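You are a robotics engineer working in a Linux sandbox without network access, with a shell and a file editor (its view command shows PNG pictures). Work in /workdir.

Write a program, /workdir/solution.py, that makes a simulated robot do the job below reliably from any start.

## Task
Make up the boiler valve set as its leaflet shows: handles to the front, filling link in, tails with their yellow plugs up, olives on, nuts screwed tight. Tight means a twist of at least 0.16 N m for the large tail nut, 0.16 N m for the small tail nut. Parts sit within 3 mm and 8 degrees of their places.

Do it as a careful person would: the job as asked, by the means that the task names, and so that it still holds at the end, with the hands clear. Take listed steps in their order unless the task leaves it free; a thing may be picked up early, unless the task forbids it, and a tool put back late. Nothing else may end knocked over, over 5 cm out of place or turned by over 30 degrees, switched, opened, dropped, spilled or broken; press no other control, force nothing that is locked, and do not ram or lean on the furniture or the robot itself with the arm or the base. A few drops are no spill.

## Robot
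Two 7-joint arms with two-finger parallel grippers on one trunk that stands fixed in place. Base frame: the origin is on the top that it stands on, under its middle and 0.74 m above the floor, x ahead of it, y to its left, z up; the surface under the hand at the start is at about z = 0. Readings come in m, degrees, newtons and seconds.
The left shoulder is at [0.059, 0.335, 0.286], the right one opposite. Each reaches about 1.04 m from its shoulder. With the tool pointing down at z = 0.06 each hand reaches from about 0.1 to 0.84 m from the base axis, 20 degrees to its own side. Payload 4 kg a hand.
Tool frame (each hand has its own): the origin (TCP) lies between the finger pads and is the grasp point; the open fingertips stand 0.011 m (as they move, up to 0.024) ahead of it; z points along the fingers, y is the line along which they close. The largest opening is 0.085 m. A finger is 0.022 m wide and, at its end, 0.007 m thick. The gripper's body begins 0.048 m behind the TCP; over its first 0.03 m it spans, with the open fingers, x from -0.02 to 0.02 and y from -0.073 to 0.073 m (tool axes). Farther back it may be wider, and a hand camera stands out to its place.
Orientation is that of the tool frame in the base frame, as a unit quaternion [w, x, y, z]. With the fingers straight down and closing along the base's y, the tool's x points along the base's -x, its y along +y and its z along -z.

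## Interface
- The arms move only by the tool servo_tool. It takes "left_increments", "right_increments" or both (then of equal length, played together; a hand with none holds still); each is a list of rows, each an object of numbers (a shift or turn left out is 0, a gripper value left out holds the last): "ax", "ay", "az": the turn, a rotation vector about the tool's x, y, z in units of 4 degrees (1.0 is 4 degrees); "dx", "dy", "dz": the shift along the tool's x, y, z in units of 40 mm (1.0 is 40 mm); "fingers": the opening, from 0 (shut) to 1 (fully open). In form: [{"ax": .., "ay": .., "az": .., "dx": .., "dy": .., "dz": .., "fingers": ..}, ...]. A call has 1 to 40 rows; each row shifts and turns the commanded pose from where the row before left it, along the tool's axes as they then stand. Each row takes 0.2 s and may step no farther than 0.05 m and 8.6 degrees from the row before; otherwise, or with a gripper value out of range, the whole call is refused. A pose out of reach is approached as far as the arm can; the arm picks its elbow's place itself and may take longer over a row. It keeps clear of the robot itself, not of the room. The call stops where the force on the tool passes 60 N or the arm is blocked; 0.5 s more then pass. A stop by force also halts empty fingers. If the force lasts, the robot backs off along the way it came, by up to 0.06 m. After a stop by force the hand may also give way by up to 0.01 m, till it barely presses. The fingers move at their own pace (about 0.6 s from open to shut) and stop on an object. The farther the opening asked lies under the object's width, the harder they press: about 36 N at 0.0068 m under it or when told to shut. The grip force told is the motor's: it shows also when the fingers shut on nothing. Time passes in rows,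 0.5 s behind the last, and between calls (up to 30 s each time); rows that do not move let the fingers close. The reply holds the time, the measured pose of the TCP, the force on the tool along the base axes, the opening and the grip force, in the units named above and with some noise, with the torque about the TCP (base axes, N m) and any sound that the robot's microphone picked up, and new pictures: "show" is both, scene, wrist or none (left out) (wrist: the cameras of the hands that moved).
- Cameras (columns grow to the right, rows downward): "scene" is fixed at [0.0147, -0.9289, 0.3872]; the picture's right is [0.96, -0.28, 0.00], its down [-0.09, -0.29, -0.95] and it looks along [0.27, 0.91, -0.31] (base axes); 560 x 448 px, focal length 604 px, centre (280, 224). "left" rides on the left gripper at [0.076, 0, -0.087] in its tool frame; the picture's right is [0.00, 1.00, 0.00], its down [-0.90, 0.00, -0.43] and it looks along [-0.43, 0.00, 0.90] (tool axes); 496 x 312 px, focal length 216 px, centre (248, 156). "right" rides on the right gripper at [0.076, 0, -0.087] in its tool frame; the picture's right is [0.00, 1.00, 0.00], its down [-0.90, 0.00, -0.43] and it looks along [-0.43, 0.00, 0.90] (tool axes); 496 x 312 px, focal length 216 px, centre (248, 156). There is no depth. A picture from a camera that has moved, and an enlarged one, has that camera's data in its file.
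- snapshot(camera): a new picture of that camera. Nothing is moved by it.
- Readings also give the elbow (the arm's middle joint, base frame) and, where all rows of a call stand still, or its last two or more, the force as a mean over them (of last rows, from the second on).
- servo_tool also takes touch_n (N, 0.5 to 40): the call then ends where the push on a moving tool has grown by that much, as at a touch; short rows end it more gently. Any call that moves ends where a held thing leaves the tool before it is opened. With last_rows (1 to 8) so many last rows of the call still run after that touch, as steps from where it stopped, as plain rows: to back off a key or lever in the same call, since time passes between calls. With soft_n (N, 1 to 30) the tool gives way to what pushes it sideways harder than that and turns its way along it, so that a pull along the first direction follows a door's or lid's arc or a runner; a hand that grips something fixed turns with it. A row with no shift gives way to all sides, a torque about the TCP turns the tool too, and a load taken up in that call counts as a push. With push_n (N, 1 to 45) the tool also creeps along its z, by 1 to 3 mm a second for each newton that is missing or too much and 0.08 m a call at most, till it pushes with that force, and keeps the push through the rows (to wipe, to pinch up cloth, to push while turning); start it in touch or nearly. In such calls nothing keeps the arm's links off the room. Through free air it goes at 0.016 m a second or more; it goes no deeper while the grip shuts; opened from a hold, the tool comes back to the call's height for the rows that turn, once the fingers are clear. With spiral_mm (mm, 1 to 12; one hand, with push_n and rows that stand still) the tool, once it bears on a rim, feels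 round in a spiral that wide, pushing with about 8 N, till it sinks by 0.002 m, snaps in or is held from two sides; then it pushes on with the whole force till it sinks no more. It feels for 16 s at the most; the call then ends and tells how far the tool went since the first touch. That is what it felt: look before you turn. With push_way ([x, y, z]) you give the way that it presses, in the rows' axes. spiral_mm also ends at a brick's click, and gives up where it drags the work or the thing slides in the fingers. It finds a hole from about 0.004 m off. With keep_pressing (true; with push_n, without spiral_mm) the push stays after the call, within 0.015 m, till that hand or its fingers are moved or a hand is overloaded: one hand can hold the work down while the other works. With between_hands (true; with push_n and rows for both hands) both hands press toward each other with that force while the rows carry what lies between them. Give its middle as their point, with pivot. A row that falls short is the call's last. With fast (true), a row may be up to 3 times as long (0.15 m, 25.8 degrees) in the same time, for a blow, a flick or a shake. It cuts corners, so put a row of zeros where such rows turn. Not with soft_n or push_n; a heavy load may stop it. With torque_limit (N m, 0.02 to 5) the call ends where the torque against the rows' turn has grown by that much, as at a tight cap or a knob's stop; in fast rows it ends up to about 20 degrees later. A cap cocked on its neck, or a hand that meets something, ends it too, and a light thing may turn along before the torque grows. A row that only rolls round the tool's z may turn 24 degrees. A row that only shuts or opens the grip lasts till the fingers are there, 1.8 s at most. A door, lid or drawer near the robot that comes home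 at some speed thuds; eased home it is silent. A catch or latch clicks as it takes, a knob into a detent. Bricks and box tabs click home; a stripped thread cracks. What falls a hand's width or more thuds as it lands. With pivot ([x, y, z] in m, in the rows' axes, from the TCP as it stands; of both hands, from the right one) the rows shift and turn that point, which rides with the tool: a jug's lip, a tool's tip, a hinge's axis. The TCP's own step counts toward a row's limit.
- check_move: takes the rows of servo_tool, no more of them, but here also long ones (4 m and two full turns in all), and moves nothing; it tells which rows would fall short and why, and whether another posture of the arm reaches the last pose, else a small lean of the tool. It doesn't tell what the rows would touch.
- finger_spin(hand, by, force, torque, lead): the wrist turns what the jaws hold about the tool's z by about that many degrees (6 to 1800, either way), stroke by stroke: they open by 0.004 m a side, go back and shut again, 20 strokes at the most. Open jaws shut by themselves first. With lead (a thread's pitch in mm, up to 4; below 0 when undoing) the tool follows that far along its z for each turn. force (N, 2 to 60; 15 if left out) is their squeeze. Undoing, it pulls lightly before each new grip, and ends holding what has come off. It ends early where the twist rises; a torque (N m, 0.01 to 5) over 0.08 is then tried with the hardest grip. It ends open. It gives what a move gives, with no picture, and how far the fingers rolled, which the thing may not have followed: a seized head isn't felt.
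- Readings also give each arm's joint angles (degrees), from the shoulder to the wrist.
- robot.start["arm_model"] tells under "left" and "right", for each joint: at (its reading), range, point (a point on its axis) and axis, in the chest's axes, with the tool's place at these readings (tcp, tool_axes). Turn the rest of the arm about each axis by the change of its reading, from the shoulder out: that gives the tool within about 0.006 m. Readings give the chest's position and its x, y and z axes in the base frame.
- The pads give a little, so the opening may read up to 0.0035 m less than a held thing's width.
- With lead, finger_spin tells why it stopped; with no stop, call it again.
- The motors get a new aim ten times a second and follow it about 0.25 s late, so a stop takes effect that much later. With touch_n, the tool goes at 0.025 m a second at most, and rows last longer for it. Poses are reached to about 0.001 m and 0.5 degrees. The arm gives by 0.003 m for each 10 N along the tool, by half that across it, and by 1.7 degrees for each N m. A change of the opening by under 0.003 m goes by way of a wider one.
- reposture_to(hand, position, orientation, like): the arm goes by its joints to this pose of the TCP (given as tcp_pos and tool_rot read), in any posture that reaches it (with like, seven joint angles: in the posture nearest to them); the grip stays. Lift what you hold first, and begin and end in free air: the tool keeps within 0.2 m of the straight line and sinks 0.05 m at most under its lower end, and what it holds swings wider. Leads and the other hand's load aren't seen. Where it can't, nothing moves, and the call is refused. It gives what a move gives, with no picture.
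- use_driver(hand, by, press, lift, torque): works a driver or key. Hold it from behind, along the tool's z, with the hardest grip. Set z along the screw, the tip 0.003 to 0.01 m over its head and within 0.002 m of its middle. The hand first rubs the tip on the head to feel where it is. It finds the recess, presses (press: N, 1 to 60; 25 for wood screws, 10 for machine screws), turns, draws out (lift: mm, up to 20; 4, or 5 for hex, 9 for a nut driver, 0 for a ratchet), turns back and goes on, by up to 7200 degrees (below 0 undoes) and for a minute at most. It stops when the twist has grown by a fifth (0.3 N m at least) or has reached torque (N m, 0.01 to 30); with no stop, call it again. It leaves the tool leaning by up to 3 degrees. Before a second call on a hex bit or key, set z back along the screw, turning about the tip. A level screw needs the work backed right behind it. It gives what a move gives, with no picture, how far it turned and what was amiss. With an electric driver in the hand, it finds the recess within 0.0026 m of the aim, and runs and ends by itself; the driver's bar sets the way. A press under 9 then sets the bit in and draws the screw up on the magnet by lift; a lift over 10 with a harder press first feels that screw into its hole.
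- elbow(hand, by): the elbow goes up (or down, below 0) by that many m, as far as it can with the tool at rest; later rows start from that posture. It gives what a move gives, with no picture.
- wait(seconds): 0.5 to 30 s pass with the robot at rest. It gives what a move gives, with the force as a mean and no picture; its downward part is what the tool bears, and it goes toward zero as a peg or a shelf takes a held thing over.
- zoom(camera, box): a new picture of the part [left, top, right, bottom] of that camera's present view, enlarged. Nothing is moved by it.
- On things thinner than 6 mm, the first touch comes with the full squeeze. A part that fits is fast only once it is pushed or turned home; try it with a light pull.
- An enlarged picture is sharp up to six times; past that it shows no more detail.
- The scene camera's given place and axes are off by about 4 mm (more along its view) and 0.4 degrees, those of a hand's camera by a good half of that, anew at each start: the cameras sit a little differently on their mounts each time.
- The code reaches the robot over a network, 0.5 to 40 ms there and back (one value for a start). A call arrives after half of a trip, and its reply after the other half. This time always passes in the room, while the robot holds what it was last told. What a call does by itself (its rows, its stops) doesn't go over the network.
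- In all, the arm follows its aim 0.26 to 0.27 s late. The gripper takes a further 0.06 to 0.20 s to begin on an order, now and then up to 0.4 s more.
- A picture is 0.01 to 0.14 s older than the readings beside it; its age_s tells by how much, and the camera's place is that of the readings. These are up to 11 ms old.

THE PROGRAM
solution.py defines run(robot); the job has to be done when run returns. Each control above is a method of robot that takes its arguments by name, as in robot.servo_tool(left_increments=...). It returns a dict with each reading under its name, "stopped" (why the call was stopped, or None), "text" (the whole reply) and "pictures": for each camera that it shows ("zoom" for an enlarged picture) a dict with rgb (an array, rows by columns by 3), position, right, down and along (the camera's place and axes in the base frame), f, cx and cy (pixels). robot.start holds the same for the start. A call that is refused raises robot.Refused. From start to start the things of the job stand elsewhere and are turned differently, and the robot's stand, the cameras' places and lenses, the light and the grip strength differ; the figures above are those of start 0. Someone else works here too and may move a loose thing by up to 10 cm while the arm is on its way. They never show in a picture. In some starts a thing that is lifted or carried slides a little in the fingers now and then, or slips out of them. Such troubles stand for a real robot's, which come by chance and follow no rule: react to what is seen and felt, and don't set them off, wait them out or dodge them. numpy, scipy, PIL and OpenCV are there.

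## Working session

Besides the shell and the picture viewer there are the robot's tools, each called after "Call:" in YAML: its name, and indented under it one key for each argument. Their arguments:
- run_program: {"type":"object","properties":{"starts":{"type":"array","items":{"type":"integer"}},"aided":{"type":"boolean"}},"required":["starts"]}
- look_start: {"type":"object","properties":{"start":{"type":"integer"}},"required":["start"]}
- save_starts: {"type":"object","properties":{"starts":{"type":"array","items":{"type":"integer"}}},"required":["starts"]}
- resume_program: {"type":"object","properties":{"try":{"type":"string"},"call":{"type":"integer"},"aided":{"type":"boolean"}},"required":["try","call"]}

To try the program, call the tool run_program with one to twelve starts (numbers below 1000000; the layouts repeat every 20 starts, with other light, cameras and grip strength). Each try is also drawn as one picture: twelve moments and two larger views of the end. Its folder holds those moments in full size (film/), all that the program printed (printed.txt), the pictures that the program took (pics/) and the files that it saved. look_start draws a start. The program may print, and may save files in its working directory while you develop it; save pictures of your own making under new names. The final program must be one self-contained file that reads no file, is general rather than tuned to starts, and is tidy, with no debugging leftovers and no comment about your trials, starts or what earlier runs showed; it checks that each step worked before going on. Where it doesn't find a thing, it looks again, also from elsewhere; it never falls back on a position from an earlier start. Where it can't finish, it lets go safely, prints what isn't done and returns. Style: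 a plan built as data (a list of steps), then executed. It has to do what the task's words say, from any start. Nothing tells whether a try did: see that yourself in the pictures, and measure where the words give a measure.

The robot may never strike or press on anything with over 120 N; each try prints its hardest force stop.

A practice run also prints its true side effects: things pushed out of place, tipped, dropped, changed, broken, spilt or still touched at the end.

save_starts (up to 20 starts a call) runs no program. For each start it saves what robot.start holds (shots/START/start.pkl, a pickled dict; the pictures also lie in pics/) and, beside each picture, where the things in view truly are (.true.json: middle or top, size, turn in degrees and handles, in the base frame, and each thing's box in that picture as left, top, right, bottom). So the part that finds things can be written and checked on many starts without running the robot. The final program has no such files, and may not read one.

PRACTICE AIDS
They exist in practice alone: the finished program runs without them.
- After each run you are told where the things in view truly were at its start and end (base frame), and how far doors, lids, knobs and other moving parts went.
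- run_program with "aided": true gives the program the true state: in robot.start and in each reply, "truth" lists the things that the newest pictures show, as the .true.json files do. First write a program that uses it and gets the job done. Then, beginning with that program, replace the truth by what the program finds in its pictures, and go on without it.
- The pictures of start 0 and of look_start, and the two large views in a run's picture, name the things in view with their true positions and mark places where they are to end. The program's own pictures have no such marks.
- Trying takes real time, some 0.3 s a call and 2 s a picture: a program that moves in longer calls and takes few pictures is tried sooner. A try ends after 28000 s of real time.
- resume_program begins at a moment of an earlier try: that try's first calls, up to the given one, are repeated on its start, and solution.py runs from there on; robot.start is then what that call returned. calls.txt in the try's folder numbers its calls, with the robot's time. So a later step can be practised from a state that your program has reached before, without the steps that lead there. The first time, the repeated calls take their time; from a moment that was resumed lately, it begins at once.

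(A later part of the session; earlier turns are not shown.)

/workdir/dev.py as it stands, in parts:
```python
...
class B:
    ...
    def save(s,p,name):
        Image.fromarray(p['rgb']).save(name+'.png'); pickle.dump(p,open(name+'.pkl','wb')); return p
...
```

Call:
run_program:
  starts: [124,125,126,127,128,129,130,131,132,133,134,135]

```text
start 124: the program ran to its end; ended at 1234 s after 871 calls; force stops 0; side effects: none; picture: runs/039_start124/film.png
truly, at the start (base frame, m): large red-handled valve middle [0.335, 0.383, 0.049], turned -86.0 degrees; large plugged copper tail middle [0.364, -0.374, 0.051], turned -91.0 degrees; large tail olive middle [0.209, -0.37, 0.028], turned -91.0 degrees; small red-handled valve middle [0.342, 0.269, 0.049], turned -86.0 degrees; small plugged copper tail middle [0.368, -0.188, 0.051], turned -91.0 degrees; small tail olive middle [0.213, -0.184, 0.029], turned -91.0 degrees; small blue-handled valve middle [0.445, 0.276, 0.049], turned -86.0 degrees; small plugged copper tail middle [0.367, -0.25, 0.051], turned -91.0 degrees; small tail olive middle [0.212, -0.246, 0.029], turned -91.0 degrees; large blue-handled valve middle [0.437, 0.39, 0.049], turned -86.0 degrees; large plugged copper tail middle [0.366, -0.312, 0.051], turned -91.0 degrees; large tail olive middle [0.211, -0.308, 0.028], turned -91.0 degrees; filling link middle [0.259, 0.318, 0.029], turned -86.0 degrees; large tail nut middle [0.302, -0.389, 0.026], turned 63.0 degrees; small tail nut middle [0.295, -0.194, 0.026], turned 76.0 degrees; small tail nut middle [0.287, -0.248, 0.026], turned -91.0 degrees
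truly, at the end (base frame, m): large red-handled valve middle [0.33, 0.129, 0.06], turned -92.0 degrees; large plugged copper tail middle [0.335, 0.129, 0.135], turned 82.0 degrees; large tail olive middle [0.335, -0.07, 0.107], turned -91.0 degrees; small red-handled valve middle [0.33, 0.063, 0.06], turned -93.0 degrees; small plugged copper tail middle [0.335, 0.063, 0.135], turned -143.0 degrees; small blue-handled valve middle [0.343, -0.004, 0.06], turned -93.0 degrees; small plugged copper tail middle [0.335, -0.003, 0.135], turned -116.0 degrees; large blue-handled valve middle [0.342, -0.07, 0.06], turned -92.0 degrees; large plugged copper tail middle [0.335, -0.07, 0.135], turned 34.0 degrees; filling link middle [0.368, -0.038, 0.092], turned -90.0 degrees; large tail nut middle [0.335, 0.129, 0.104], turned 156.0 degrees; small tail nut middle [0.335, -0.003, 0.104], turned 140.0 degrees; small tail nut middle [0.335, 0.062, 0.104], turned -41.0 degrees; large tail nut middle [0.335, -0.07, 0.104], turned -21.0 degrees; blue t-shirt middle [0.52, -0.645, 0.03], its own corners (two of the hem, then the upper outer ends) [[0.605, -0.786, 0.006], [0.595, -0.62, 0.014], [0.553, -0.746, 0.061], [0.593, -0.728, 0.011]], the middle of its top edge [0.627, -0.487, 0.022], 18% lying open; valve board middle [0.354, 0.325, 0.009], turned -86.0 degrees
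The valve set is made up.

start 125: the program ran to its end; ended at 1346 s after 947 calls; force stops 0; side effects: none; picture: runs/039_start125/film.png
truly, at the start (base frame, m): large red-handled valve middle [0.345, 0.382, 0.049], turned -96.0 degrees; large plugged copper tail middle [0.451, -0.431, 0.051], turned -87.0 degrees; large tail olive middle [0.296, -0.44, 0.028], turned -87.0 degrees; small red-handled valve middle [0.334, 0.267, 0.049], turned -96.0 degrees; small plugged copper tail middle [0.44, -0.245, 0.051], turned -87.0 degrees; small tail olive middle [0.285, -0.254, 0.029], turned -87.0 degrees; small blue-handled valve middle [0.437, 0.257, 0.049], turned -96.0 degrees; small plugged copper tail middle [0.444, -0.307, 0.051], turned -87.0 degrees; small tail olive middle [0.289, -0.316, 0.029], turned -87.0 degrees; large blue-handled valve middle [0.447, 0.372, 0.049], turned -96.0 degrees; large plugged copper tail middle [0.447, -0.369, 0.051], turned -87.0 degrees; large tail olive middle [0.292, -0.378, 0.028], turned -87.0 degrees; filling link middle [0.26, 0.33, 0.029], turned -96.0 degrees; large tail nut middle [0.356, -0.436, 0.026], turned -52.0 degrees; small tail nut middle [0.36, -0.25, 0.026], turned -87.0 degrees; small tail nut middle [0.364, -0.312, 0.026], turned -87.0 degrees
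truly, at the end (base frame, m): large red-handled valve middle [0.33, 0.079, 0.06], turned -92.0 degrees; large plugged copper tail middle [0.335, -0.119, 0.135], turned -90.0 degrees; large tail olive middle [0.335, -0.119, 0.107], turned -92.0 degrees; small red-handled valve middle [0.33, 0.014, 0.06], turned -92.0 degrees; small plugged copper tail middle [0.335, 0.014, 0.135], turned -44.0 degrees; small blue-handled valve middle [0.343, -0.054, 0.06], turned -93.0 degrees; small plugged copper tail middle [0.335, -0.054, 0.135], turned 75.0 degrees; large blue-handled valve middle [0.342, -0.119, 0.06], turned -92.0 degrees; large plugged copper tail middle [0.335, 0.078, 0.135], turned 32.0 degrees; filling link middle [0.368, -0.088, 0.092], turned -90.0 degrees; large tail nut middle [0.335, -0.119, 0.104], turned 37.0 degrees; small tail nut middle [0.335, 0.014, 0.104], turned -40.0 degrees; small tail nut middle [0.335, -0.053, 0.104], turned -42.0 degrees; large tail nut middle [0.335, 0.079, 0.104], turned 37.0 degrees; blue t-shirt middle [0.52, -0.695, 0.03], its own corners (two of the hem, then the upper outer ends) [[0.605, -0.836, 0.006], [0.595, -0.67, 0.014], [0.553, -0.796, 0.061], [0.593, -0.778, 0.011]], the middle of its top edge [0.627, -0.537, 0.022], 18% lying open; tail board middle [0.366, -0.343, 0.016], turned -87.0 degrees
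large blue valve at place 4: the left arm did not get through: stopped in row 9 (left hand): the held thing left the tool; the commanded pose is now the measured one
large blue valve at place 4: the large blue valve is not to be seen standing on its board
The valve set is made up.

start 126: the program ran to its end; ended at 1161 s after 836 calls; force stops 0; side effects: none; picture: runs/039_start126/film.png
truly, at the start (base frame, m): large red-handled valve middle [0.378, 0.284, 0.049], turned -89.0 degrees; large plugged copper tail middle [0.434, -0.527, 0.051], turned -90.0 degrees; large tail olive middle [0.279, -0.526, 0.028], turned -90.0 degrees; small red-handled valve middle [0.38, 0.169, 0.049], turned -89.0 degrees; small plugged copper tail middle [0.435, -0.341, 0.051], turned -90.0 degrees; small tail olive middle [0.28, -0.34, 0.029], turned -90.0 degrees; small blue-handled valve middle [0.483, 0.171, 0.049], turned -89.0 degrees; small plugged copper tail middle [0.435, -0.403, 0.051], turned -90.0 degrees; small tail olive middle [0.28, -0.402, 0.029], turned -90.0 degrees; large blue-handled valve middle [0.48, 0.286, 0.049], turned -89.0 degrees; large plugged copper tail middle [0.434, -0.465, 0.051], turned -90.0 degrees; large tail olive middle [0.279, -0.464, 0.028], turned -90.0 degrees; filling link middle [0.299, 0.222, 0.029], turned -89.0 degrees; large tail nut middle [0.354, -0.526, 0.026], turned -90.0 degrees; small tail nut middle [0.337, -0.342, 0.026], turned 93.0 degrees; small tail nut middle [0.355, -0.402, 0.026], turned -90.0 degrees
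truly, at the end (base frame, m): large red-handled valve middle [0.33, -0.021, 0.06], turned -92.0 degrees; large plugged copper tail middle [0.335, -0.022, 0.135], turned 160.0 degrees; small red-handled valve middle [0.33, -0.086, 0.06], turned -92.0 degrees; small plugged copper tail middle [0.335, -0.153, 0.135], turned -14.0 degrees; small blue-handled valve middle [0.343, -0.153, 0.06], turned -92.0 degrees; small plugged copper tail middle [0.335, -0.087, 0.135], turned -92.0 degrees; large blue-handled valve middle [0.342, -0.22, 0.06], turned -92.0 degrees; large plugged copper tail middle [0.335, -0.219, 0.135], turned -99.0 degrees; large tail olive middle [0.335, -0.219, 0.107], turned -96.0 degrees; filling link middle [0.368, -0.187, 0.092], turned -90.0 degrees; large tail nut middle [0.335, -0.219, 0.104], turned 36.0 degrees; small tail nut middle [0.335, -0.087, 0.104], turned -162.0 degrees; small tail nut middle [0.335, -0.153, 0.104], turned 20.0 degrees; large tail nut middle [0.335, -0.022, 0.104], turned 34.0 degrees; tail board middle [0.354, -0.433, 0.016], turned -91.0 degrees; black van tray middle [0.265, 0.705, 0.015], turned -90.0 degrees
The valve set is made up.

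start 127: the program ran to its end; ended at 1215 s after 857 calls; force stops 0; side effects: none; picture: runs/039_start127/film.png
truly, at the start (base frame, m): large red-handled valve middle [0.353, 0.388, 0.049], turned -94.0 degrees; large plugged copper tail middle [0.337, -0.39, 0.051], turned -104.0 degrees; large tail olive middle [0.186, -0.353, 0.028], turned -104.0 degrees; small red-handled valve middle [0.344, 0.273, 0.049], turned -94.0 degrees; small plugged copper tail middle [0.381, -0.209, 0.051], turned -104.0 degrees; small blue-handled valve middle [0.447, 0.266, 0.049], turned -94.0 degrees; small plugged copper tail middle [0.367, -0.269, 0.051], turned -104.0 degrees; large blue-handled valve middle [0.455, 0.38, 0.049], turned -94.0 degrees; large plugged copper tail middle [0.352, -0.33, 0.051], turned -104.0 degrees; large tail olive middle [0.201, -0.293, 0.028], turned -104.0 degrees; filling link middle [0.268, 0.334, 0.029], turned -94.0 degrees; large tail nut middle [0.259, -0.371, 0.026], turned -104.0 degrees; small tail nut middle [0.304, -0.19, 0.026], turned -104.0 degrees; small tail nut middle [0.278, -0.247, 0.026], turned 177.0 degrees; large tail nut middle [0.274, -0.311, 0.026], turned -104.0 degrees; valve jig middle [0.335, 0.03, 0.028], turned -90.0 degrees
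truly, at the end (base frame, m): large red-handled valve middle [0.33, 0.13, 0.06], turned -92.0 degrees; large plugged copper tail middle [0.335, 0.13, 0.135], turned 102.0 degrees; small red-handled valve middle [0.33, 0.063, 0.06], turned -91.0 degrees; small plugged copper tail middle [0.335, 0.063, 0.135], turned -139.0 degrees; small blue-handled valve middle [0.343, -0.004, 0.06], turned -92.0 degrees; large blue-handled valve middle [0.342, -0.07, 0.06], turned -92.0 degrees; large plugged copper tail middle [0.335, -0.069, 0.135], turned -36.0 degrees; large tail olive middle [0.335, -0.069, 0.107], turned -109.0 degrees; filling link middle [0.368, -0.037, 0.092], turned -90.0 degrees; large tail nut middle [0.335, -0.069, 0.104], turned -24.0 degrees; small tail nut middle [0.335, -0.003, 0.104], turned -41.0 degrees; small tail nut middle [0.335, 0.063, 0.104], turned -100.0 degrees; large tail nut middle [0.335, 0.13, 0.104], turned -25.0 degrees; blue t-shirt middle [0.52, -0.645, 0.03], its own corners (two of the hem, then the upper outer ends) [[0.605, -0.786, 0.006], [0.595, -0.62, 0.014], [0.553, -0.746, 0.061], [0.593, -0.728, 0.011]], the middle of its top edge [0.627, -0.487, 0.022], 18% lying open; valve board middle [0.363, 0.327, 0.009], turned -94.0 degrees; wash crate middle [0.505, -0.78, 0.025], turned -90.0 degrees
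The valve set is made up.

start 128: the program ran to its end; ended at 1204 s after 884 calls; force stops 0; side effects: none; picture: runs/039_start128/film.png
truly, at the start (base frame, m): large red-handled valve middle [0.263, 0.413, 0.049], turned -74.0 degrees; large plugged copper tail middle [0.345, -0.393, 0.051], turned -102.0 degrees; large tail olive middle [0.194, -0.36, 0.028], turned -102.0 degrees; small red-handled valve middle [0.294, 0.302, 0.049], turned -74.0 degrees; small plugged copper tail middle [0.384, -0.211, 0.051], turned -102.0 degrees; small blue-handled valve middle [0.394, 0.33, 0.049], turned -74.0 degrees; small plugged copper tail middle [0.371, -0.271, 0.051], turned -102.0 degrees; large blue-handled valve middle [0.362, 0.441, 0.049], turned -74.0 degrees; large plugged copper tail middle [0.358, -0.332, 0.051], turned -102.0 degrees; large tail olive middle [0.207, -0.3, 0.028], turned -102.0 degrees; filling link middle [0.203, 0.334, 0.029], turned -74.0 degrees; large tail nut middle [0.267, -0.376, 0.026], turned -102.0 degrees; small tail nut middle [0.306, -0.194, 0.026], turned -102.0 degrees; small tail nut middle [0.281, -0.254, 0.026], turned -27.0 degrees; large tail nut middle [0.28, -0.315, 0.026], turned -102.0 degrees; valve jig middle [0.285, 0.03, 0.028], turned -90.0 degrees
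truly, at the end (base frame, m): large red-handled valve middle [0.28, 0.129, 0.06], turned -92.0 degrees; large plugged copper tail middle [0.285, -0.069, 0.135], turned 111.0 degrees; small red-handled valve middle [0.28, 0.064, 0.06], turned -93.0 degrees; small plugged copper tail middle [0.285, 0.064, 0.135], turned 151.0 degrees; small blue-handled valve middle [0.293, -0.004, 0.06], turned -92.0 degrees; small plugged copper tail middle [0.285, -0.003, 0.135], turned -166.0 degrees; large blue-handled valve middle [0.292, -0.069, 0.06], turned -92.0 degrees; large plugged copper tail middle [0.285, 0.128, 0.135], turned 0.0 degrees; large tail olive middle [0.285, -0.069, 0.107], turned -105.0 degrees; filling link middle [0.318, -0.037, 0.092], turned -89.0 degrees; large tail nut middle [0.285, 0.129, 0.104], turned -21.0 degrees; small tail nut middle [0.285, -0.004, 0.104], turned -41.0 degrees; small tail nut middle [0.285, 0.064, 0.104], turned 19.0 degrees; large tail nut middle [0.285, -0.069, 0.104], turned -23.0 degrees; blue t-shirt middle [0.47, -0.645, 0.03], its own corners (two of the hem, then the upper outer ends) [[0.555, -0.786, 0.006], [0.545, -0.62, 0.014], [0.503, -0.746, 0.061], [0.543, -0.728, 0.011]], the middle of its top edge [0.577, -0.487, 0.022], 18% lying open; valve board middle [0.294, 0.359, 0.009], turned -74.0 degrees
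The valve set is made up.

start 129: the program ran to its end; ended at 1215 s after 889 calls; force stops 0; side effects: none; picture: runs/039_start129/film.png
truly, at the start (base frame, m): large red-handled valve middle [0.334, 0.285, 0.049], turned -93.0 degrees; large plugged copper tail middle [0.369, -0.484, 0.051], turned -99.0 degrees; large tail olive middle [0.216, -0.46, 0.028], turned -99.0 degrees; small red-handled valve middle [0.327, 0.17, 0.049], turned -93.0 degrees; small plugged copper tail middle [0.398, -0.3, 0.051], turned -99.0 degrees; small tail olive middle [0.245, -0.276, 0.029], turned -99.0 degrees; small blue-handled valve middle [0.43, 0.164, 0.049], turned -93.0 degrees; small plugged copper tail middle [0.388, -0.362, 0.051], turned -99.0 degrees; small tail olive middle [0.235, -0.338, 0.029], turned -99.0 degrees; large blue-handled valve middle [0.436, 0.279, 0.049], turned -93.0 degrees; large plugged copper tail middle [0.379, -0.423, 0.051], turned -99.0 degrees; large tail olive middle [0.226, -0.399, 0.028], turned -99.0 degrees; filling link middle [0.251, 0.23, 0.029], turned -93.0 degrees; large tail nut middle [0.29, -0.472, 0.026], turned -99.0 degrees; small tail nut middle [0.319, -0.288, 0.026], turned -99.0 degrees; small tail nut middle [0.309, -0.349, 0.026], turned -99.0 degrees
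truly, at the end (base frame, m): large red-handled valve middle [0.33, 0.029, 0.06], turned -92.0 degrees; large plugged copper tail middle [0.335, 0.028, 0.135], turned -52.0 degrees; small red-handled valve middle [0.33, -0.037, 0.06], turned -92.0 degrees; small plugged copper tail middle [0.335, -0.037, 0.135], turned -126.0 degrees; small blue-handled valve middle [0.343, -0.104, 0.06], turned -92.0 degrees; small plugged copper tail middle [0.335, -0.103, 0.135], turned 41.0 degrees; large blue-handled valve middle [0.342, -0.169, 0.06], turned -92.0 degrees; large plugged copper tail middle [0.335, -0.169, 0.135], turned -151.0 degrees; filling link middle [0.368, -0.137, 0.092], turned -90.0 degrees; large tail nut middle [0.335, -0.169, 0.104], turned 39.0 degrees; small tail nut middle [0.335, -0.103, 0.104], turned -40.0 degrees; small tail nut middle [0.335, -0.037, 0.104], turned -40.0 degrees; large tail nut middle [0.335, 0.028, 0.104], turned 36.0 degrees; blue t-shirt middle [0.52, -0.745, 0.03], its own corners (two of the hem, then the upper outer ends) [[0.605, -0.886, 0.006], [0.595, -0.72, 0.014], [0.553, -0.846, 0.061], [0.593, -0.828, 0.011]], the middle of its top edge [0.627, -0.587, 0.022], 18% lying open; tail board middle [0.305, -0.379, 0.016], turned -99.0 degrees; black van tray middle [0.265, 0.755, 0.015], turned -90.0 degrees
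The valve set is made up.

start 130: the program ran to its end; ended at 1149 s after 848 calls; force stops 0; side effects: none; picture: runs/039_start130/film.png
truly, at the start (base frame, m): large red-handled valve middle [0.288, 0.328, 0.049], turned -84.0 degrees; large plugged copper tail middle [0.345, -0.442, 0.051], turned -87.0 degrees; small red-handled valve middle [0.301, 0.214, 0.049], turned -84.0 degrees; small plugged copper tail middle [0.337, -0.256, 0.051], turned -87.0 degrees; small tail olive middle [0.182, -0.263, 0.029], turned -87.0 degrees; small blue-handled valve middle [0.403, 0.225, 0.049], turned -84.0 degrees; small plugged copper tail middle [0.34, -0.318, 0.051], turned -87.0 degrees; large blue-handled valve middle [0.39, 0.34, 0.049], turned -84.0 degrees; large plugged copper tail middle [0.343, -0.38, 0.051], turned -87.0 degrees; large tail olive middle [0.188, -0.387, 0.028], turned -87.0 degrees; filling link middle [0.215, 0.26, 0.029], turned -84.0 degrees; large tail nut middle [0.265, -0.446, 0.026], turned -87.0 degrees; small tail nut middle [0.257, -0.26, 0.026], turned -87.0 degrees; small tail nut middle [0.26, -0.322, 0.026], turned -87.0 degrees; large tail nut middle [0.263, -0.384, 0.026], turned -87.0 degrees; valve set leaflet middle [0.57, -0.023, 0.133], turned -90.0 degrees
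truly, at the end (base frame, m): large red-handled valve middle [0.28, 0.079, 0.06], turned -92.0 degrees; large plugged copper tail middle [0.285, 0.078, 0.135], turned 115.0 degrees; small red-handled valve middle [0.28, 0.013, 0.06], turned -93.0 degrees; small plugged copper tail middle [0.285, 0.013, 0.135], turned 131.0 degrees; small blue-handled valve middle [0.293, -0.054, 0.06], turned -93.0 degrees; small plugged copper tail middle [0.285, -0.053, 0.135], turned -126.0 degrees; large blue-handled valve middle [0.292, -0.119, 0.06], turned -92.0 degrees; large plugged copper tail middle [0.285, -0.119, 0.135], turned 18.0 degrees; large tail olive middle [0.285, -0.119, 0.107], turned -92.0 degrees; filling link middle [0.318, -0.088, 0.092], turned -90.0 degrees; large tail nut middle [0.285, -0.119, 0.104], turned 36.0 degrees; small tail nut middle [0.285, 0.013, 0.104], turned -41.0 degrees; small tail nut middle [0.285, -0.053, 0.104], turned -40.0 degrees; large tail nut middle [0.285, 0.078, 0.104], turned 35.0 degrees; blue t-shirt middle [0.47, -0.695, 0.03], its own corners (two of the hem, then the upper outer ends) [[0.555, -0.836, 0.006], [0.545, -0.67, 0.014], [0.503, -0.796, 0.061], [0.543, -0.778, 0.011]], the middle of its top edge [0.577, -0.537, 0.022], 18% lying open; tail board middle [0.261, -0.353, 0.016], turned -88.0 degrees
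The valve set is made up.

start 131: the program ran to its end; ended at 1269 s after 921 calls; force stops 0; side effects: none; picture: runs/039_start131/film.png
truly, at the start (base frame, m): large red-handled valve middle [0.282, 0.428, 0.049], turned -88.0 degrees; large plugged copper tail middle [0.351, -0.347, 0.051], turned -95.0 degrees; large tail olive middle [0.196, -0.332, 0.028], turned -95.0 degrees; small red-handled valve middle [0.286, 0.313, 0.049], turned -88.0 degrees; small plugged copper tail middle [0.368, -0.161, 0.051], turned -95.0 degrees; small blue-handled valve middle [0.389, 0.316, 0.049], turned -88.0 degrees; small plugged copper tail middle [0.362, -0.223, 0.051], turned -95.0 degrees; large blue-handled valve middle [0.384, 0.431, 0.049], turned -88.0 degrees; large plugged copper tail middle [0.356, -0.285, 0.051], turned -95.0 degrees; large tail olive middle [0.202, -0.27, 0.028], turned -95.0 degrees; filling link middle [0.204, 0.365, 0.029], turned -88.0 degrees; large tail nut middle [0.271, -0.339, 0.026], turned -95.0 degrees; small tail nut middle [0.288, -0.154, 0.026], turned -95.0 degrees; small tail nut middle [0.3, -0.225, 0.026], turned 135.0 degrees; large tail nut middle [0.277, -0.277, 0.026], turned -95.0 degrees; valve set leaflet middle [0.559, 0.103, 0.133], turned -89.0 degrees
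truly, at the end (base frame, m): large red-handled valve middle [0.28, 0.179, 0.06], turned -91.0 degrees; large plugged copper tail middle [0.285, -0.019, 0.135], turned -97.0 degrees; small red-handled valve middle [0.28, 0.113, 0.06], turned -93.0 degrees; small plugged copper tail middle [0.285, 0.112, 0.135], turned 149.0 degrees; small blue-handled valve middle [0.293, 0.046, 0.06], turned -92.0 degrees; small plugged copper tail middle [0.285, 0.047, 0.135], turned 55.0 degrees; large blue-handled valve middle [0.292, -0.02, 0.06], turned -92.0 degrees; large plugged copper tail middle [0.285, 0.179, 0.135], turned -19.0 degrees; large tail olive middle [0.285, -0.02, 0.107], turned -94.0 degrees; filling link middle [0.317, 0.012, 0.092], turned -90.0 degrees; large tail nut middle [0.285, -0.02, 0.104], turned 35.0 degrees; small tail nut middle [0.285, 0.046, 0.104], turned -40.0 degrees; small tail nut middle [0.285, 0.112, 0.104], turned -161.0 degrees; large tail nut middle [0.285, 0.179, 0.104], turned -25.0 degrees; blue t-shirt middle [0.47, -0.595, 0.03], its own corners (two of the hem, then the upper outer ends) [[0.555, -0.736, 0.006], [0.545, -0.57, 0.014], [0.503, -0.696, 0.061], [0.543, -0.678, 0.011]], the middle of its top edge [0.577, -0.437, 0.022], 18% lying open; wash crate middle [0.455, -0.73, 0.025], turned -90.0 degrees
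small blue valve at place 3: the left arm did not get through: stopped in row 15 (left hand): the held thing left the tool; the commanded pose is now the measured one
large nut at place 4: the right arm did not get through: stopped in row 7 (right hand): the held thing left the tool; the commanded pose is now the measured one
The valve set is made up.

start 132: the program ran to its end; ended at 1184 s after 852 calls; force stops 0; side effects: none; picture: runs/039_start132/film.png
truly, at the start (base frame, m): large red-handled valve middle [0.384, 0.347, 0.049], turned -89.0 degrees; large plugged copper tail middle [0.395, -0.489, 0.051], turned -88.0 degrees; large tail olive middle [0.24, -0.495, 0.028], turned -88.0 degrees; small red-handled valve middle [0.386, 0.232, 0.049], turned -89.0 degrees; small plugged copper tail middle [0.388, -0.303, 0.051], turned -88.0 degrees; small tail olive middle [0.233, -0.309, 0.029], turned -88.0 degrees; small blue-handled valve middle [0.489, 0.234, 0.049], turned -89.0 degrees; small plugged copper tail middle [0.39, -0.365, 0.051], turned -88.0 degrees; small tail olive middle [0.235, -0.371, 0.029], turned -88.0 degrees; large blue-handled valve middle [0.487, 0.349, 0.049], turned -89.0 degrees; large plugged copper tail middle [0.392, -0.427, 0.051], turned -88.0 degrees; large tail olive middle [0.237, -0.433, 0.028], turned -88.0 degrees; filling link middle [0.305, 0.286, 0.029], turned -89.0 degrees; large tail nut middle [0.3, -0.51, 0.026], turned -1.0 degrees; small tail nut middle [0.289, -0.315, 0.026], turned -143.0 degrees; small tail nut middle [0.31, -0.368, 0.026], turned -88.0 degrees
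truly, at the end (base frame, m): large red-handled valve middle [0.33, 0.03, 0.06], turned -92.0 degrees; large plugged copper tail middle [0.335, 0.03, 0.135], turned 40.0 degrees; small red-handled valve middle [0.33, -0.037, 0.06], turned -92.0 degrees; small plugged copper tail middle [0.335, -0.037, 0.135], turned -120.0 degrees; small blue-handled valve middle [0.343, -0.104, 0.06], turned -92.0 degrees; small plugged copper tail middle [0.335, -0.104, 0.135], turned -99.0 degrees; large blue-handled valve middle [0.342, -0.169, 0.06], turned -92.0 degrees; large plugged copper tail middle [0.335, -0.169, 0.135], turned 61.0 degrees; large tail olive middle [0.335, -0.169, 0.107], turned -93.0 degrees; filling link middle [0.368, -0.138, 0.092], turned -90.0 degrees; large tail nut middle [0.335, 0.03, 0.104], turned 154.0 degrees; small tail nut middle [0.335, -0.037, 0.104], turned -41.0 degrees; small tail nut middle [0.335, -0.104, 0.104], turned 19.0 degrees; large tail nut middle [0.335, -0.169, 0.104], turned 36.0 degrees; tail board middle [0.312, -0.398, 0.016], turned -88.0 degrees; blue t-shirt middle [0.52, -0.745, 0.03], its own corners (two of the hem, then the upper outer ends) [[0.605, -0.886, 0.006], [0.595, -0.72, 0.014], [0.553, -0.846, 0.061], [0.593, -0.828, 0.011]], the middle of its top edge [0.627, -0.587, 0.022], 18% lying open
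The valve set is made up.

start 133: the program ran to its end; ended at 1136 s after 792 calls; force stops 0; side effects: none; picture: runs/039_start133/film.png
truly, at the start (base frame, m): large red-handled valve middle [0.324, 0.381, 0.049], turned -80.0 degrees; large plugged copper tail middle [0.437, -0.423, 0.051], turned -95.0 degrees; large tail olive middle [0.282, -0.409, 0.028], turned -95.0 degrees; small red-handled valve middle [0.344, 0.267, 0.049], turned -80.0 degrees; small plugged copper tail middle [0.453, -0.237, 0.051], turned -95.0 degrees; small tail olive middle [0.299, -0.224, 0.029], turned -95.0 degrees; small blue-handled valve middle [0.445, 0.285, 0.049], turned -80.0 degrees; small plugged copper tail middle [0.448, -0.299, 0.051], turned -95.0 degrees; small tail olive middle [0.293, -0.285, 0.029], turned -95.0 degrees; large blue-handled valve middle [0.425, 0.398, 0.049], turned -80.0 degrees; large plugged copper tail middle [0.442, -0.361, 0.051], turned -95.0 degrees; large tail olive middle [0.288, -0.347, 0.028], turned -95.0 degrees; filling link middle [0.255, 0.308, 0.029], turned -80.0 degrees; large tail nut middle [0.357, -0.416, 0.026], turned -95.0 degrees; small tail nut middle [0.374, -0.23, 0.026], turned -95.0 degrees; small tail nut middle [0.368, -0.292, 0.026], turned -95.0 degrees
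truly, at the end (base frame, m): large red-handled valve middle [0.33, 0.079, 0.06], turned -92.0 degrees; large plugged copper tail middle [0.335, 0.079, 0.135], turned 60.0 degrees; small red-handled valve middle [0.33, 0.013, 0.06], turned -93.0 degrees; small blue-handled valve middle [0.343, -0.053, 0.06], turned -93.0 degrees; large blue-handled valve middle [0.342, -0.12, 0.06], turned -92.0 degrees; large plugged copper tail middle [0.335, -0.119, 0.135], turned 133.0 degrees; large tail olive middle [0.335, -0.119, 0.107], turned -95.0 degrees; filling link middle [0.368, -0.087, 0.092], turned -90.0 degrees; large tail nut middle [0.335, 0.079, 0.104], turned 36.0 degrees; large tail nut middle [0.335, -0.119, 0.104], turned -25.0 degrees; blue t-shirt middle [0.52, -0.695, 0.03], its own corners (two of the hem, then the upper outer ends) [[0.605, -0.836, 0.006], [0.595, -0.67, 0.014], [0.553, -0.796, 0.061], [0.593, -0.778, 0.011]], the middle of its top edge [0.627, -0.537, 0.022], 18% lying open; tail board middle [0.366, -0.323, 0.016], turned -95.0 degrees; valve board middle [0.349, 0.324, 0.009], turned -80.0 degrees; black van tray middle [0.265, 0.805, 0.015], turned -90.0 degrees; wash crate middle [0.505, -0.83, 0.025], turned -90.0 degrees; yellow sock tray middle [0.525, 0.845, 0.015], turned -90.0 degrees
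The valve set is made up.

start 134: the program ran to its end; ended at 1173 s after 848 calls; force stops 0; side effects: none; picture: runs/039_start134/film.png
truly, at the start (base frame, m): large red-handled valve middle [0.333, 0.251, 0.049], turned -88.0 degrees; large plugged copper tail middle [0.387, -0.544, 0.051], turned -89.0 degrees; large tail olive middle [0.232, -0.548, 0.028], turned -89.0 degrees; small red-handled valve middle [0.337, 0.136, 0.049], turned -88.0 degrees; small plugged copper tail middle [0.382, -0.358, 0.051], turned -89.0 degrees; small tail olive middle [0.227, -0.362, 0.029], turned -89.0 degrees; small blue-handled valve middle [0.44, 0.14, 0.049], turned -88.0 degrees; small plugged copper tail middle [0.384, -0.42, 0.051], turned -89.0 degrees; small tail olive middle [0.229, -0.424, 0.029], turned -89.0 degrees; large blue-handled valve middle [0.435, 0.255, 0.049], turned -88.0 degrees; large plugged copper tail middle [0.385, -0.482, 0.051], turned -89.0 degrees; large tail olive middle [0.23, -0.486, 0.028], turned -89.0 degrees; filling link middle [0.255, 0.189, 0.029], turned -88.0 degrees; large tail nut middle [0.307, -0.546, 0.026], turned -89.0 degrees; small tail nut middle [0.302, -0.36, 0.026], turned -89.0 degrees; small tail nut middle [0.304, -0.422, 0.026], turned -89.0 degrees
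truly, at the end (base frame, m): large red-handled valve middle [0.33, -0.021, 0.06], turned -92.0 degrees; large plugged copper tail middle [0.335, -0.021, 0.135], turned -139.0 degrees; small red-handled valve middle [0.33, -0.087, 0.06], turned -93.0 degrees; small plugged copper tail middle [0.335, -0.153, 0.135], turned -154.0 degrees; small blue-handled valve middle [0.343, -0.154, 0.06], turned -92.0 degrees; small plugged copper tail middle [0.335, -0.088, 0.135], turned -116.0 degrees; large blue-handled valve middle [0.342, -0.219, 0.06], turned -91.0 degrees; large plugged copper tail middle [0.335, -0.219, 0.135], turned -156.0 degrees; large tail olive middle [0.335, -0.219, 0.107], turned -91.0 degrees; filling link middle [0.368, -0.187, 0.092], turned -89.0 degrees; large tail nut middle [0.335, -0.021, 0.104], turned 35.0 degrees; small tail nut middle [0.335, -0.153, 0.104], turned 20.0 degrees; small tail nut middle [0.335, -0.088, 0.104], turned 20.0 degrees; large tail nut middle [0.335, -0.219, 0.104], turned 155.0 degrees; tail board middle [0.303, -0.453, 0.016], turned -89.0 degrees; black van tray middle [0.265, 0.705, 0.015], turned -90.0 degrees
The valve set is made up.

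start 135: the program ran to its end; ended at 1172 s after 861 calls; force stops 0; side effects: none; picture: runs/039_start135/film.png
truly, at the start (base frame, m): large red-handled valve middle [0.336, 0.315, 0.049], turned -87.0 degrees; large plugged copper tail middle [0.381, -0.482, 0.051], turned -99.0 degrees; large tail olive middle [0.228, -0.457, 0.028], turned -99.0 degrees; small red-handled valve middle [0.342, 0.2, 0.049], turned -87.0 degrees; small plugged copper tail middle [0.41, -0.298, 0.051], turned -99.0 degrees; small tail olive middle [0.257, -0.274, 0.029], turned -99.0 degrees; small blue-handled valve middle [0.446, 0.206, 0.049], turned -87.0 degrees; small plugged copper tail middle [0.4, -0.36, 0.051], turned -99.0 degrees; small tail olive middle [0.247, -0.335, 0.029], turned -99.0 degrees; large blue-handled valve middle [0.438, 0.321, 0.049], turned -87.0 degrees; large plugged copper tail middle [0.39, -0.421, 0.051], turned -99.0 degrees; large tail olive middle [0.237, -0.396, 0.028], turned -99.0 degrees; filling link middle [0.26, 0.251, 0.029], turned -87.0 degrees; large tail nut middle [0.302, -0.469, 0.026], turned -99.0 degrees; small tail nut middle [0.314, -0.297, 0.026], turned 149.0 degrees; small tail nut middle [0.321, -0.347, 0.026], turned -99.0 degrees
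truly, at the end (base frame, m): large red-handled valve middle [0.33, 0.03, 0.06], turned -92.0 degrees; large plugged copper tail middle [0.335, 0.029, 0.135], turned -11.0 degrees; small red-handled valve middle [0.33, -0.037, 0.06], turned -92.0 degrees; small plugged copper tail middle [0.335, -0.037, 0.135], turned 64.0 degrees; small blue-handled valve middle [0.343, -0.103, 0.06], turned -93.0 degrees; small plugged copper tail middle [0.335, -0.103, 0.135], turned -173.0 degrees; large blue-handled valve middle [0.342, -0.17, 0.06], turned -92.0 degrees; large plugged copper tail middle [0.335, -0.17, 0.135], turned -140.0 degrees; large tail olive middle [0.335, -0.169, 0.107], turned -102.0 degrees; filling link middle [0.368, -0.137, 0.092], turned -90.0 degrees; large tail nut middle [0.335, -0.17, 0.104], turned 37.0 degrees; small tail nut middle [0.335, -0.037, 0.104], turned -161.0 degrees; small tail nut middle [0.335, -0.102, 0.104], turned -40.0 degrees; large tail nut middle [0.335, 0.029, 0.104], turned 36.0 degrees; tail board middle [0.316, -0.377, 0.016], turned -99.0 degrees; blue t-shirt middle [0.52, -0.745, 0.03], its own corners (two of the hem, then the upper outer ends) [[0.605, -0.886, 0.006], [0.595, -0.72, 0.014], [0.553, -0.846, 0.061], [0.593, -0.828, 0.011]], the middle of its top edge [0.627, -0.587, 0.022], 18% lying open
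The valve set is made up.
```

```bash
cd /workdir && ls runs/039_start133 runs/039_start133/film && for s in $(seq 124 135); do echo "== $s"; cat runs/039_start$s/printed.txt | cut -c1-200; done; md5sum solution.py; cp solution.py tmp/solution_039.py
```

```text
runs/039_start133:
calls.txt
film
film.png
pics
printed.txt
solution.py

runs/039_start133/film:
00_0s.png
01_49s.png
02_85s.png
03_140s.png
04_201s.png
05_285s.png
06_395s.png
07_543s.png
08_706s.png
09_868s.png
10_1015s.png
11_1136s.png
== 124
The valve set is made up.
== 125
large blue valve at place 4: the left arm did not get through: stopped in row 9 (left hand): the held thing left the tool; the commanded pose is now the measured one
large blue valve at place 4: the large blue valve is not to be seen standing on its board
The valve set is made up.
== 126
The valve set is made up.
== 127
The valve set is made up.
== 128
The valve set is made up.
== 129
The valve set is made up.
== 130
The valve set is made up.
== 131
small blue valve at place 3: the left arm did not get through: stopped in row 15 (left hand): the held thing left the tool; the commanded pose is now the measured one
large nut at place 4: the right arm did not get through: stopped in row 7 (right hand): the held thing left the tool; the commanded pose is now the measured one
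The valve set is made up.
== 132
The valve set is made up.
== 133
The valve set is made up.
== 134
The valve set is made up.
== 135
The valve set is made up.
b5654e6b92c496f0c71cbfc0aef96957  solution.py
```

View /workdir/runs/039_start133/film.png

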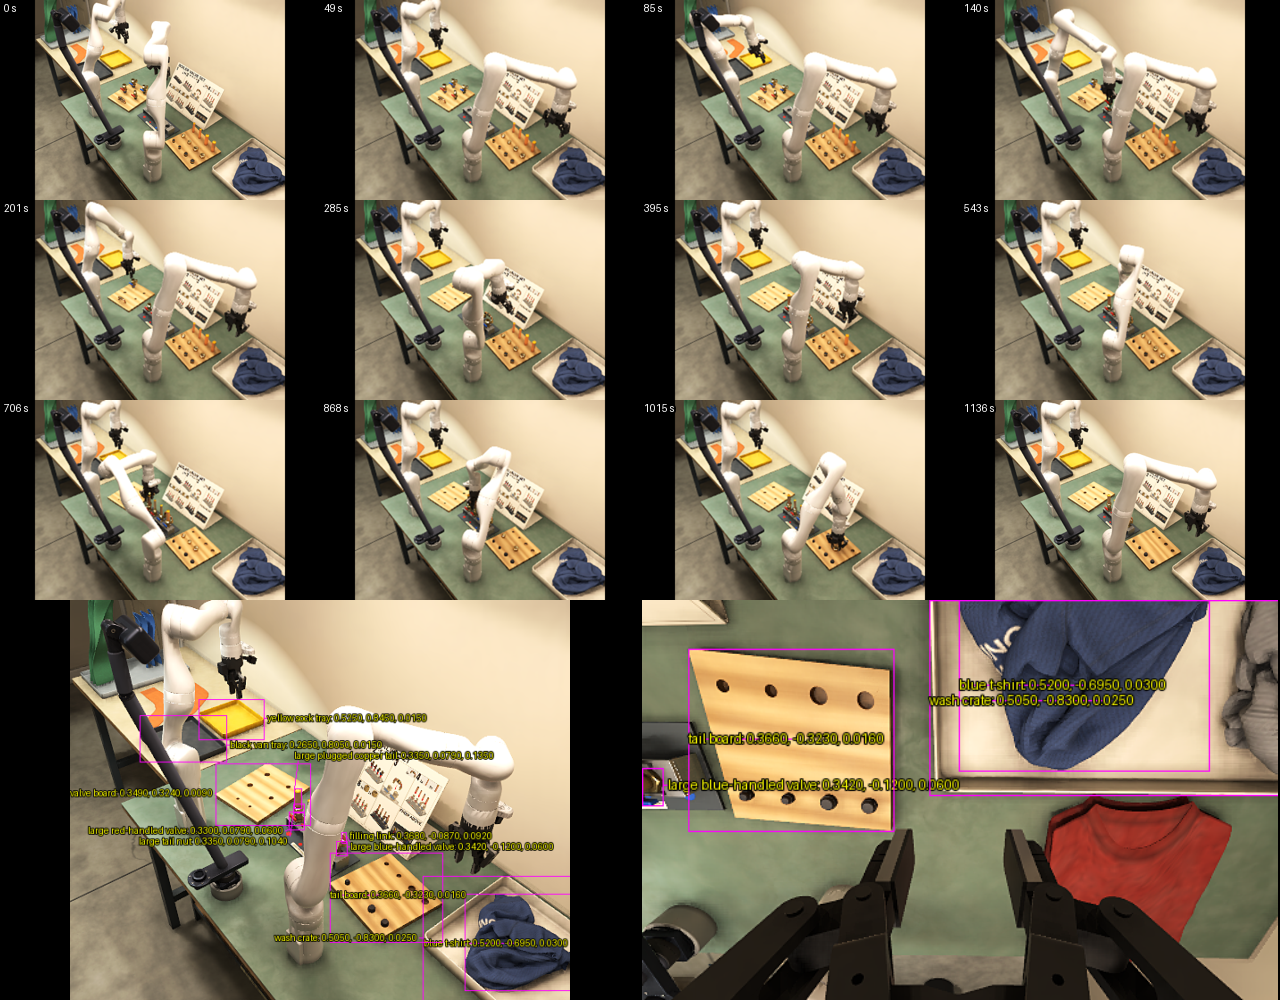

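```bash
cd /workdir && ls runs/039_start133/pics | tail -12; tail -25 runs/039_start133/calls.txt | cut -c1-220; grep -n "def inspect" -A40 parts/60_job.py | head -90; grep -n "def run" -A45 parts/60_job.py
```

```text
695_zoom.json
695_zoom.png
761_zoom.json
761_zoom.png
767_zoom.json
767_zoom.png
776_zoom.json
776_zoom.png
779_zoom.json
779_zoom.png
847_zoom.json
847_zoom.png
768 1098.9 s servo_tool
769 1099.8 s servo_tool
770 1103.5 s servo_tool
771 1104.5 s servo_tool
772 1105.4 s servo_tool
773 1109.2 s servo_tool
774 1110.1 s servo_tool
775 1110.8 s servo_tool
776 1111.8 s servo_tool
777 1114.6 s servo_tool
778 1115.5 s servo_tool
779 1116.5 s servo_tool
780 1118.8 s servo_tool
781 1119.8 s servo_tool
782 1120.5 s servo_tool
783 1121.3 s servo_tool
784 1122.2 s servo_tool
785 1127.8 s servo_tool
786 1128.7 s servo_tool
787 1130.0 s servo_tool
788 1130.8 s servo_tool
789 1130.8 s zoom
790 1131.8 s servo_tool
791 1134.7 s reposture_to
792 1135.7 s servo_tool
317:    def inspect(self, arm, point, radius):
318-        """Enlarged pictures of the point from three sides."""
319-        views = []
320-        for dx, dy in ((-0.03, 0.14), (-0.18, 0.0), (-0.03, -0.14)):
321-            place = arm.lookout(point[0] + dx, point[1] + dy)
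322-            arm.cross(place, down(0, np.clip(100 * place[0] - 22, 15, 26) if point[0] > place[0] else 0), FULL_OPENING)
323-            views.append(arm.close_up(point, radius))
324-        return views
325-
326-    def strays(self, arm, part, point):
327-        """Parts of this kind near the point in whatever pose, each borne out by a second look."""
328-        def wanted(place):
329-            return self.is_loose(part, place)
330-
331-        views = self.inspect(arm, at_height(point, 0.03), 0.125)
332-        found = (link_sightings(views, point, wanted) if part is LINK else
333-                 tall_sightings(part, views, wanted) if part.tall else small_sightings(part, views, point, wanted))
334-        self.debug("strays", arm, part, None, (point * 1000, [(s.top * 1000, round(s.tilt), round(s.score, 2)) for s in found]))
335-        for seen in (seen for seen in found if self.is_credible(part, seen)):
336-            middle = seen.top - seen.axes[:, 2] * part.length / 2
337-            views = self.inspect(arm, middle, 0.06 if part.length > 0.03 else 0.02 + part.length / 2)
338-            seen = examine(part, views, seen) if part.length > 0.03 else identify(part, views, middle)
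339-            self.debug("examined", arm, part, None, seen and (seen.top * 1000, round(seen.tilt), round(seen.score, 2)))
340-            if seen and seen.tilt < (20 if part is LINK else 10):
341-                height = min(upright_heights(part), key=lambda z: abs(z - seen.top[2]))
342-                seen.top[2] = height if abs(height - seen.top[2]) < 0.004 else seen.top[2]
343-                seen.axes = turn(UP, seen.yaw)
344-            if seen and self.is_credible(part, seen):
345-                if Shape(part).underside(seen) < 0.005:
346-                    spine = np.linspace(seen.top, seen.top - seen.axes[:, 2] * Shape(part).length, 12)
347-                    seen.ground = Ground(views, middle, 0.1, np.c_[spine, np.full(12, part.width / 2)])
348-                yield seen
349-
350-    # handling
351-
352-    def come_in(self, arm, part, top, grip, approach):
353-        """Goes to the grip from the approach, feeling its way. False if something stops the hand short of it."""
354-        self.failed.append((top, grip))
355-        blocked = arm.move(approach, step=0.01, touch_n=6) if np.linalg.norm(arm.aim[0] - approach) > MM else False
356-        if not (blocked or arm.move(grip.place + UP * MM, step=0.005, touch_n=6)):
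357-            arm.settle(grip.place, grip.axes, 0.6 * MM)
731:def run(robot):
732-    """Works through the plan. Within one of the leaflet's stages, a step whose part has gone astray waits till last."""
733-    job = Job(robot)
734-    left_to_do = list(PLAN)
735-    try:
736-        for arm in (job.right, job.left):
737-            job.get_ready(arm)
738-        for family, stage in groupby(PLAN, key=lambda step: step.part.family):
739-            for manner, step in product(ROUNDS, stage):
740-                if step in left_to_do and job.carry_out(step, *manner):
741-                    left_to_do.remove(step)
742-            if any(step.part.family == family for step in left_to_do):
743-                break
744-    except Trouble as trouble:
745-        print(trouble)
746-    for arm in (job.left, job.right):
747-        try:
748-            job.park(arm)
749-        except Trouble as trouble:
750-            print(trouble)
751-    print("Not done: " + ", ".join(map(str, left_to_do)) if left_to_do else "The valve set is made up.")
```

```bash
cd /workdir && python3 - <<'E'
from PIL import Image, ImageDraw
import glob
S=Image.new('RGB',(4*372,3*250))
for i,s in enumerate(range(124,136)):
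    f=sorted(glob.glob(f'runs/039_start{s}/pics/*.png'),key=lambda p:int(p.split('/')[-1].split('_')[0]))[-1]
    im=Image.open(f).convert('RGB'); print(s,f.split('/')[-1],im.size,len(glob.glob(f'runs/039_start{s}/pics/*.png')))
    im.thumbnail((372,250)); S.paste(im,((i%4)*372,(i//4)*250)); ImageDraw.Draw(S).text(((i%4)*372+4,(i//4)*250+4),str(s),fill='yellow')
S.save('tmp/last039.png')
E
sed -n 560,730p parts/60_job.py
```

```text
124 926_zoom.png (496, 312) 88
125 1006_zoom.png (496, 312) 112
126 892_zoom.png (496, 312) 88
127 914_zoom.png (496, 312) 102
128 940_zoom.png (496, 312) 98
129 945_zoom.png (496, 312) 97
130 905_zoom.png (496, 312) 91
131 979_zoom.png (496, 312) 105
132 908_zoom.png (496, 312) 89
133 847_zoom.png (496, 312) 84
134 903_zoom.png (496, 312) 88
135 919_zoom.png (496, 312) 90
        part = step.part
        clear = 0.14 if part.tall else max(0.115, *(height for height, _ in self.tops)) + 0.012
        for again in (False, True):
            if again:
                self.find_jig(arm)
            point, outline = self.target(step)
            yaw = self.jig.yaw + 90 * (part.family == "nut")
            place, axes = self.pose_over(at_height(point - heading(yaw) * 0.04, clear), 0, yaw)
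            self.carry(arm, place, axes, place[2])
            view = arm.close_up(point, 0.05 if part is LINK else 0.025)
            point, seen_yaw, score = match_level([view], outline, point, 0.006, self.jig.yaw, 1.5 * (part is LINK))
            self.debug("target", arm, part, self.hold, (point * 1000, seen_yaw, score))
            if score > (0.28 if part is LINK else 0.4):
                yaw = seen_yaw if part is LINK else yaw
                arm.move(*self.pose_over(at_height(point, clear), 0, yaw))
                return point, yaw
        raise Trouble(f"the place for the {part.name} is not to be seen")

    def fit(self, arm, step):
        """Lowers the held part into its place; where it meets the rim, tries again a little to one side."""
        part = step.part
        point, yaw = self.sight_target(arm, step)
        depth = point[2] + part.length - part.fitted
        on_tail = part.family in ("olive", "nut")
        for nudge in NUDGES:
            self.check_hold(arm)
            if not self.measure_slide(arm) and on_tail and nudge.any():
                raise Trouble(f"the {part.name} sits askew in the fingers")
            arm.move(*self.pose_over(point, 0.014, yaw), step=0.01)
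            hover, axes = self.pose_over(point + turn(UP, yaw) @ nudge, 0.005, yaw)
            arm.move(hover + UP * MM, step=0.004)
            arm.settle(hover, axes, 0.4 * MM)
            self.debug("hover", arm, part, self.hold)
            for force in (5, 8, 12):
                poses = [arm.aim]
                if part.family == "olive" and force == 5:
                    poses += arm.line(arm.aim[0] - UP * 0.016, step=1.2 * MM)
                poses += arm.line(at_height(arm.aim[0], hover[2] - depth - 0.008), step=0.003, start=poses[-1])
                arm.play(poses[1:], touch_n=force)
                self.check_hold(arm)
                sunk = hover[2] - 0.005 - arm.tcp[2]
                self.debug("down", arm, part, None, (depth - sunk) * 1000)
                if sunk < 0.004 or depth - sunk < (0.009 if on_tail else 0.002):
                    break
            if depth - sunk < (0.012 if on_tail else 0.004):
                self.hold = None
                arm.fingers(part.width + 0.008)
                return point, yaw
            arm.move(at_height(arm.aim[0], hover[2] + 0.006), step=0.005, touch_n=15)
        raise Trouble(f"the {part.name} does not go home")

    def is_seated(self, arm, step, point):
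        """Whether a look from above shows the valve, link or tail standing home over this point."""
        part = step.part
        top = at_height(point, part.fitted)
        axes = down(self.jig.yaw + 90 * (part is LINK))
        place = top - axes @ LOOK_POINT
        arm.move(at_height(arm.aim[0], max(arm.aim[0][2], place[2])), step=0.02)
        arm.travel(place, axes, arm.aim[0][2], part.width + 0.02)
        found = recognise(arm.close_up(top, 0.045), part, top, self.jig.yaw, 0.008)
        self.debug("seated", arm, part, None, found and ((found[0] - top) * 1000, found[1] - self.jig.yaw))
        return bool(found) and apart(found[0], top) < (0.005 if part.family == "tail" else 0.002) and (
            abs(wrap(found[1] - self.jig.yaw)) < 7)

    def feels(self, arm, part, point):
        """Whether the fingers, going down astride the tail under this point, feel the olive or nut round its foot."""
        height, axes = (0.1055, down(self.jig.yaw, -28)) if part.family == "olive" else (0.111, down(self.jig.yaw))
        grip = at_height(point, height) - axes[:, 2] * fingertip(part.width)
        arm.travel(at_height(grip, max(arm.aim[0][2], 0.145)), axes, 0.145)
        arm.move(grip, step=0.005, touch_n=5)
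        felt = fits_fingers(part, arm.fingers(0))
        self.debug("felt", arm, part, None, felt)
        if felt and part.family == "nut":
            arm.play(arm.rolling(arm.yaw - 35, 5), rest=1, torque_limit=TORQUES[0])
        arm.fingers(part.width + 0.008)
        arm.move(at_height(arm.aim[0], 0.23), step=0.02)
        return felt

    def found_in_place(self, arm, step):
        """After trouble at the jig: the place and yaw of the step's part if it is there after all, else None."""
        part = step.part
        point, outline = self.target(step)
        if part.family not in ("olive", "nut"):
            axes = down(self.jig.yaw + 90 * (part is LINK))
            arm.cross(at_height(point, CROSSING), axes, part.width + 0.02)
            return (point, self.jig.yaw) if self.is_seated(arm, step, point) else None
        arm.cross(point + UP * 0.055, down(self.jig.yaw), part.width + 0.01)
        point, _, score = match_level([arm.close_up(point, 0.025)], outline, point, 0.006)
        if score < 0.4:
            self.find_jig(arm)
            raise Trouble(f"the place for the {part.name} is not to be seen")
        return (point, arm.yaw) if self.feels(arm, part, point) else None

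    def tighten(self, arm, part, top, yaw):
        """Screws the nut down stroke by stroke, with the tail between the fingers, and then slowly up to the torque."""
        opening, turned, met, torques = part.width + 0.006, 0.0, False, list(TORQUES)
        while torques:
            slow = met or turned > RUN_DOWN - 30
            start = self.jig.yaw + 10 - 90 * arm.way if slow else arm.outward(top) + 120
            start += wrap(yaw - start, 60)
            high = top - UP * (PALM - 0.028)
            arm.play(arm.line(high, down(yaw), step=0.015), opening)
            arm.play(arm.rolling(start) + arm.line(top - UP * (PALM - 0.005), start=(high, down(start)), step=0.012))
            arm.settle(top - UP * (PALM - 0.002), down(start), 0.6 * MM)
            arm.move(at_height(arm.aim[0], arm.aim[0][2] + top[2] - PALM - 1.5 * MM * slow - arm.tcp[2]))
            arm.fingers(0)
            end = start - (100 if slow else min(240, RUN_DOWN - turned))
            stop = arm.play(arm.rolling(end, 3 if slow else 20), rest=1, torque_limit=torques.pop(0) if slow else TORQUES[0])
            met, on_nut, yaw = "torque" in (stop or ""), arm.width > part.width - 0.003, arm.yaw
            turned += start - yaw
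            self.debug("stroke", arm, part, None, (round(turned), (stop or "")[:70]))
            arm.fingers(opening)
            if slow and met and on_nut:
                break
        else:
            raise Trouble(f"the {part.name} does not come tight")
        arm.move(at_height(top, 0.205), step=0.02)
        point = at_height(top, NUT_TIGHT_TOP)
        place, _, score = match_level([arm.close_up(point, 0.025)], outline_of(part), point, 0.005)
        self.debug("tight", arm, part, None, ((place - point) * 1000, score))
        if score > 0.3 and apart(place, point) > 2 * MM:
            raise Trouble(f"the {part.name} binds before it is down")

    # the steps

    def attempt(self, arm, step, thorough):
        part = step.part
        self.take_turn(arm)
        placed = self.found_in_place(arm, step) if step in self.in_doubt else None
        self.in_doubt.discard(step)
        if not placed:
            self.pick(arm, part, *self.find(arm, part, thorough))
            placed = self.fit(arm, step)
            if not (part.family == "nut" or (self.feels(arm, part, placed[0]) if part.family == "olive"
                                             else self.is_seated(arm, step, placed[0]))):
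                self.note_fall(part, placed[0])
                raise Trouble(f"the {part.name} is not in its place")
        if part.family == "nut":
            self.tighten(arm, part, *placed)
        elif part.tall:
            self.tops[step.station] = (part.fitted, outline_of(part))

    def carry_out(self, step, thorough, other_hand):
        """Does the step, and again as long as it fails and the part is to be had. True if it is done."""
        left_handed = step.part.family == "valve" or step.part is LINK and thorough
        arm = self.left if left_handed != other_hand else self.right
        self.failed = []
        for _ in range(ATTEMPTS if thorough else ATTEMPTS // 2):
            try:
                self.attempt(arm, step, thorough)
                return True
            except Trouble as trouble:
                print(f"{step}: {trouble}")
                self.debug("trouble", arm, step.part, None, trouble)
                if apart(arm.tcp, self.jig.hole(step.station)) < 0.08:
                    self.in_doubt.add(step)
                self.recover(arm, step.part)
                if isinstance(trouble, Missing):
                    break
        return False

    def recover(self, arm, part):
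        for _ in range(3):
            try:
                return self.let_go(arm, part)
            except Trouble as trouble:
                print(f"while letting go: {trouble}")
                if arm.tcp[2] > 0.19:
                    arm.repose(arm.lookout(arm.tcp[0] + 0.1, arm.tcp[1]), down(0))
```

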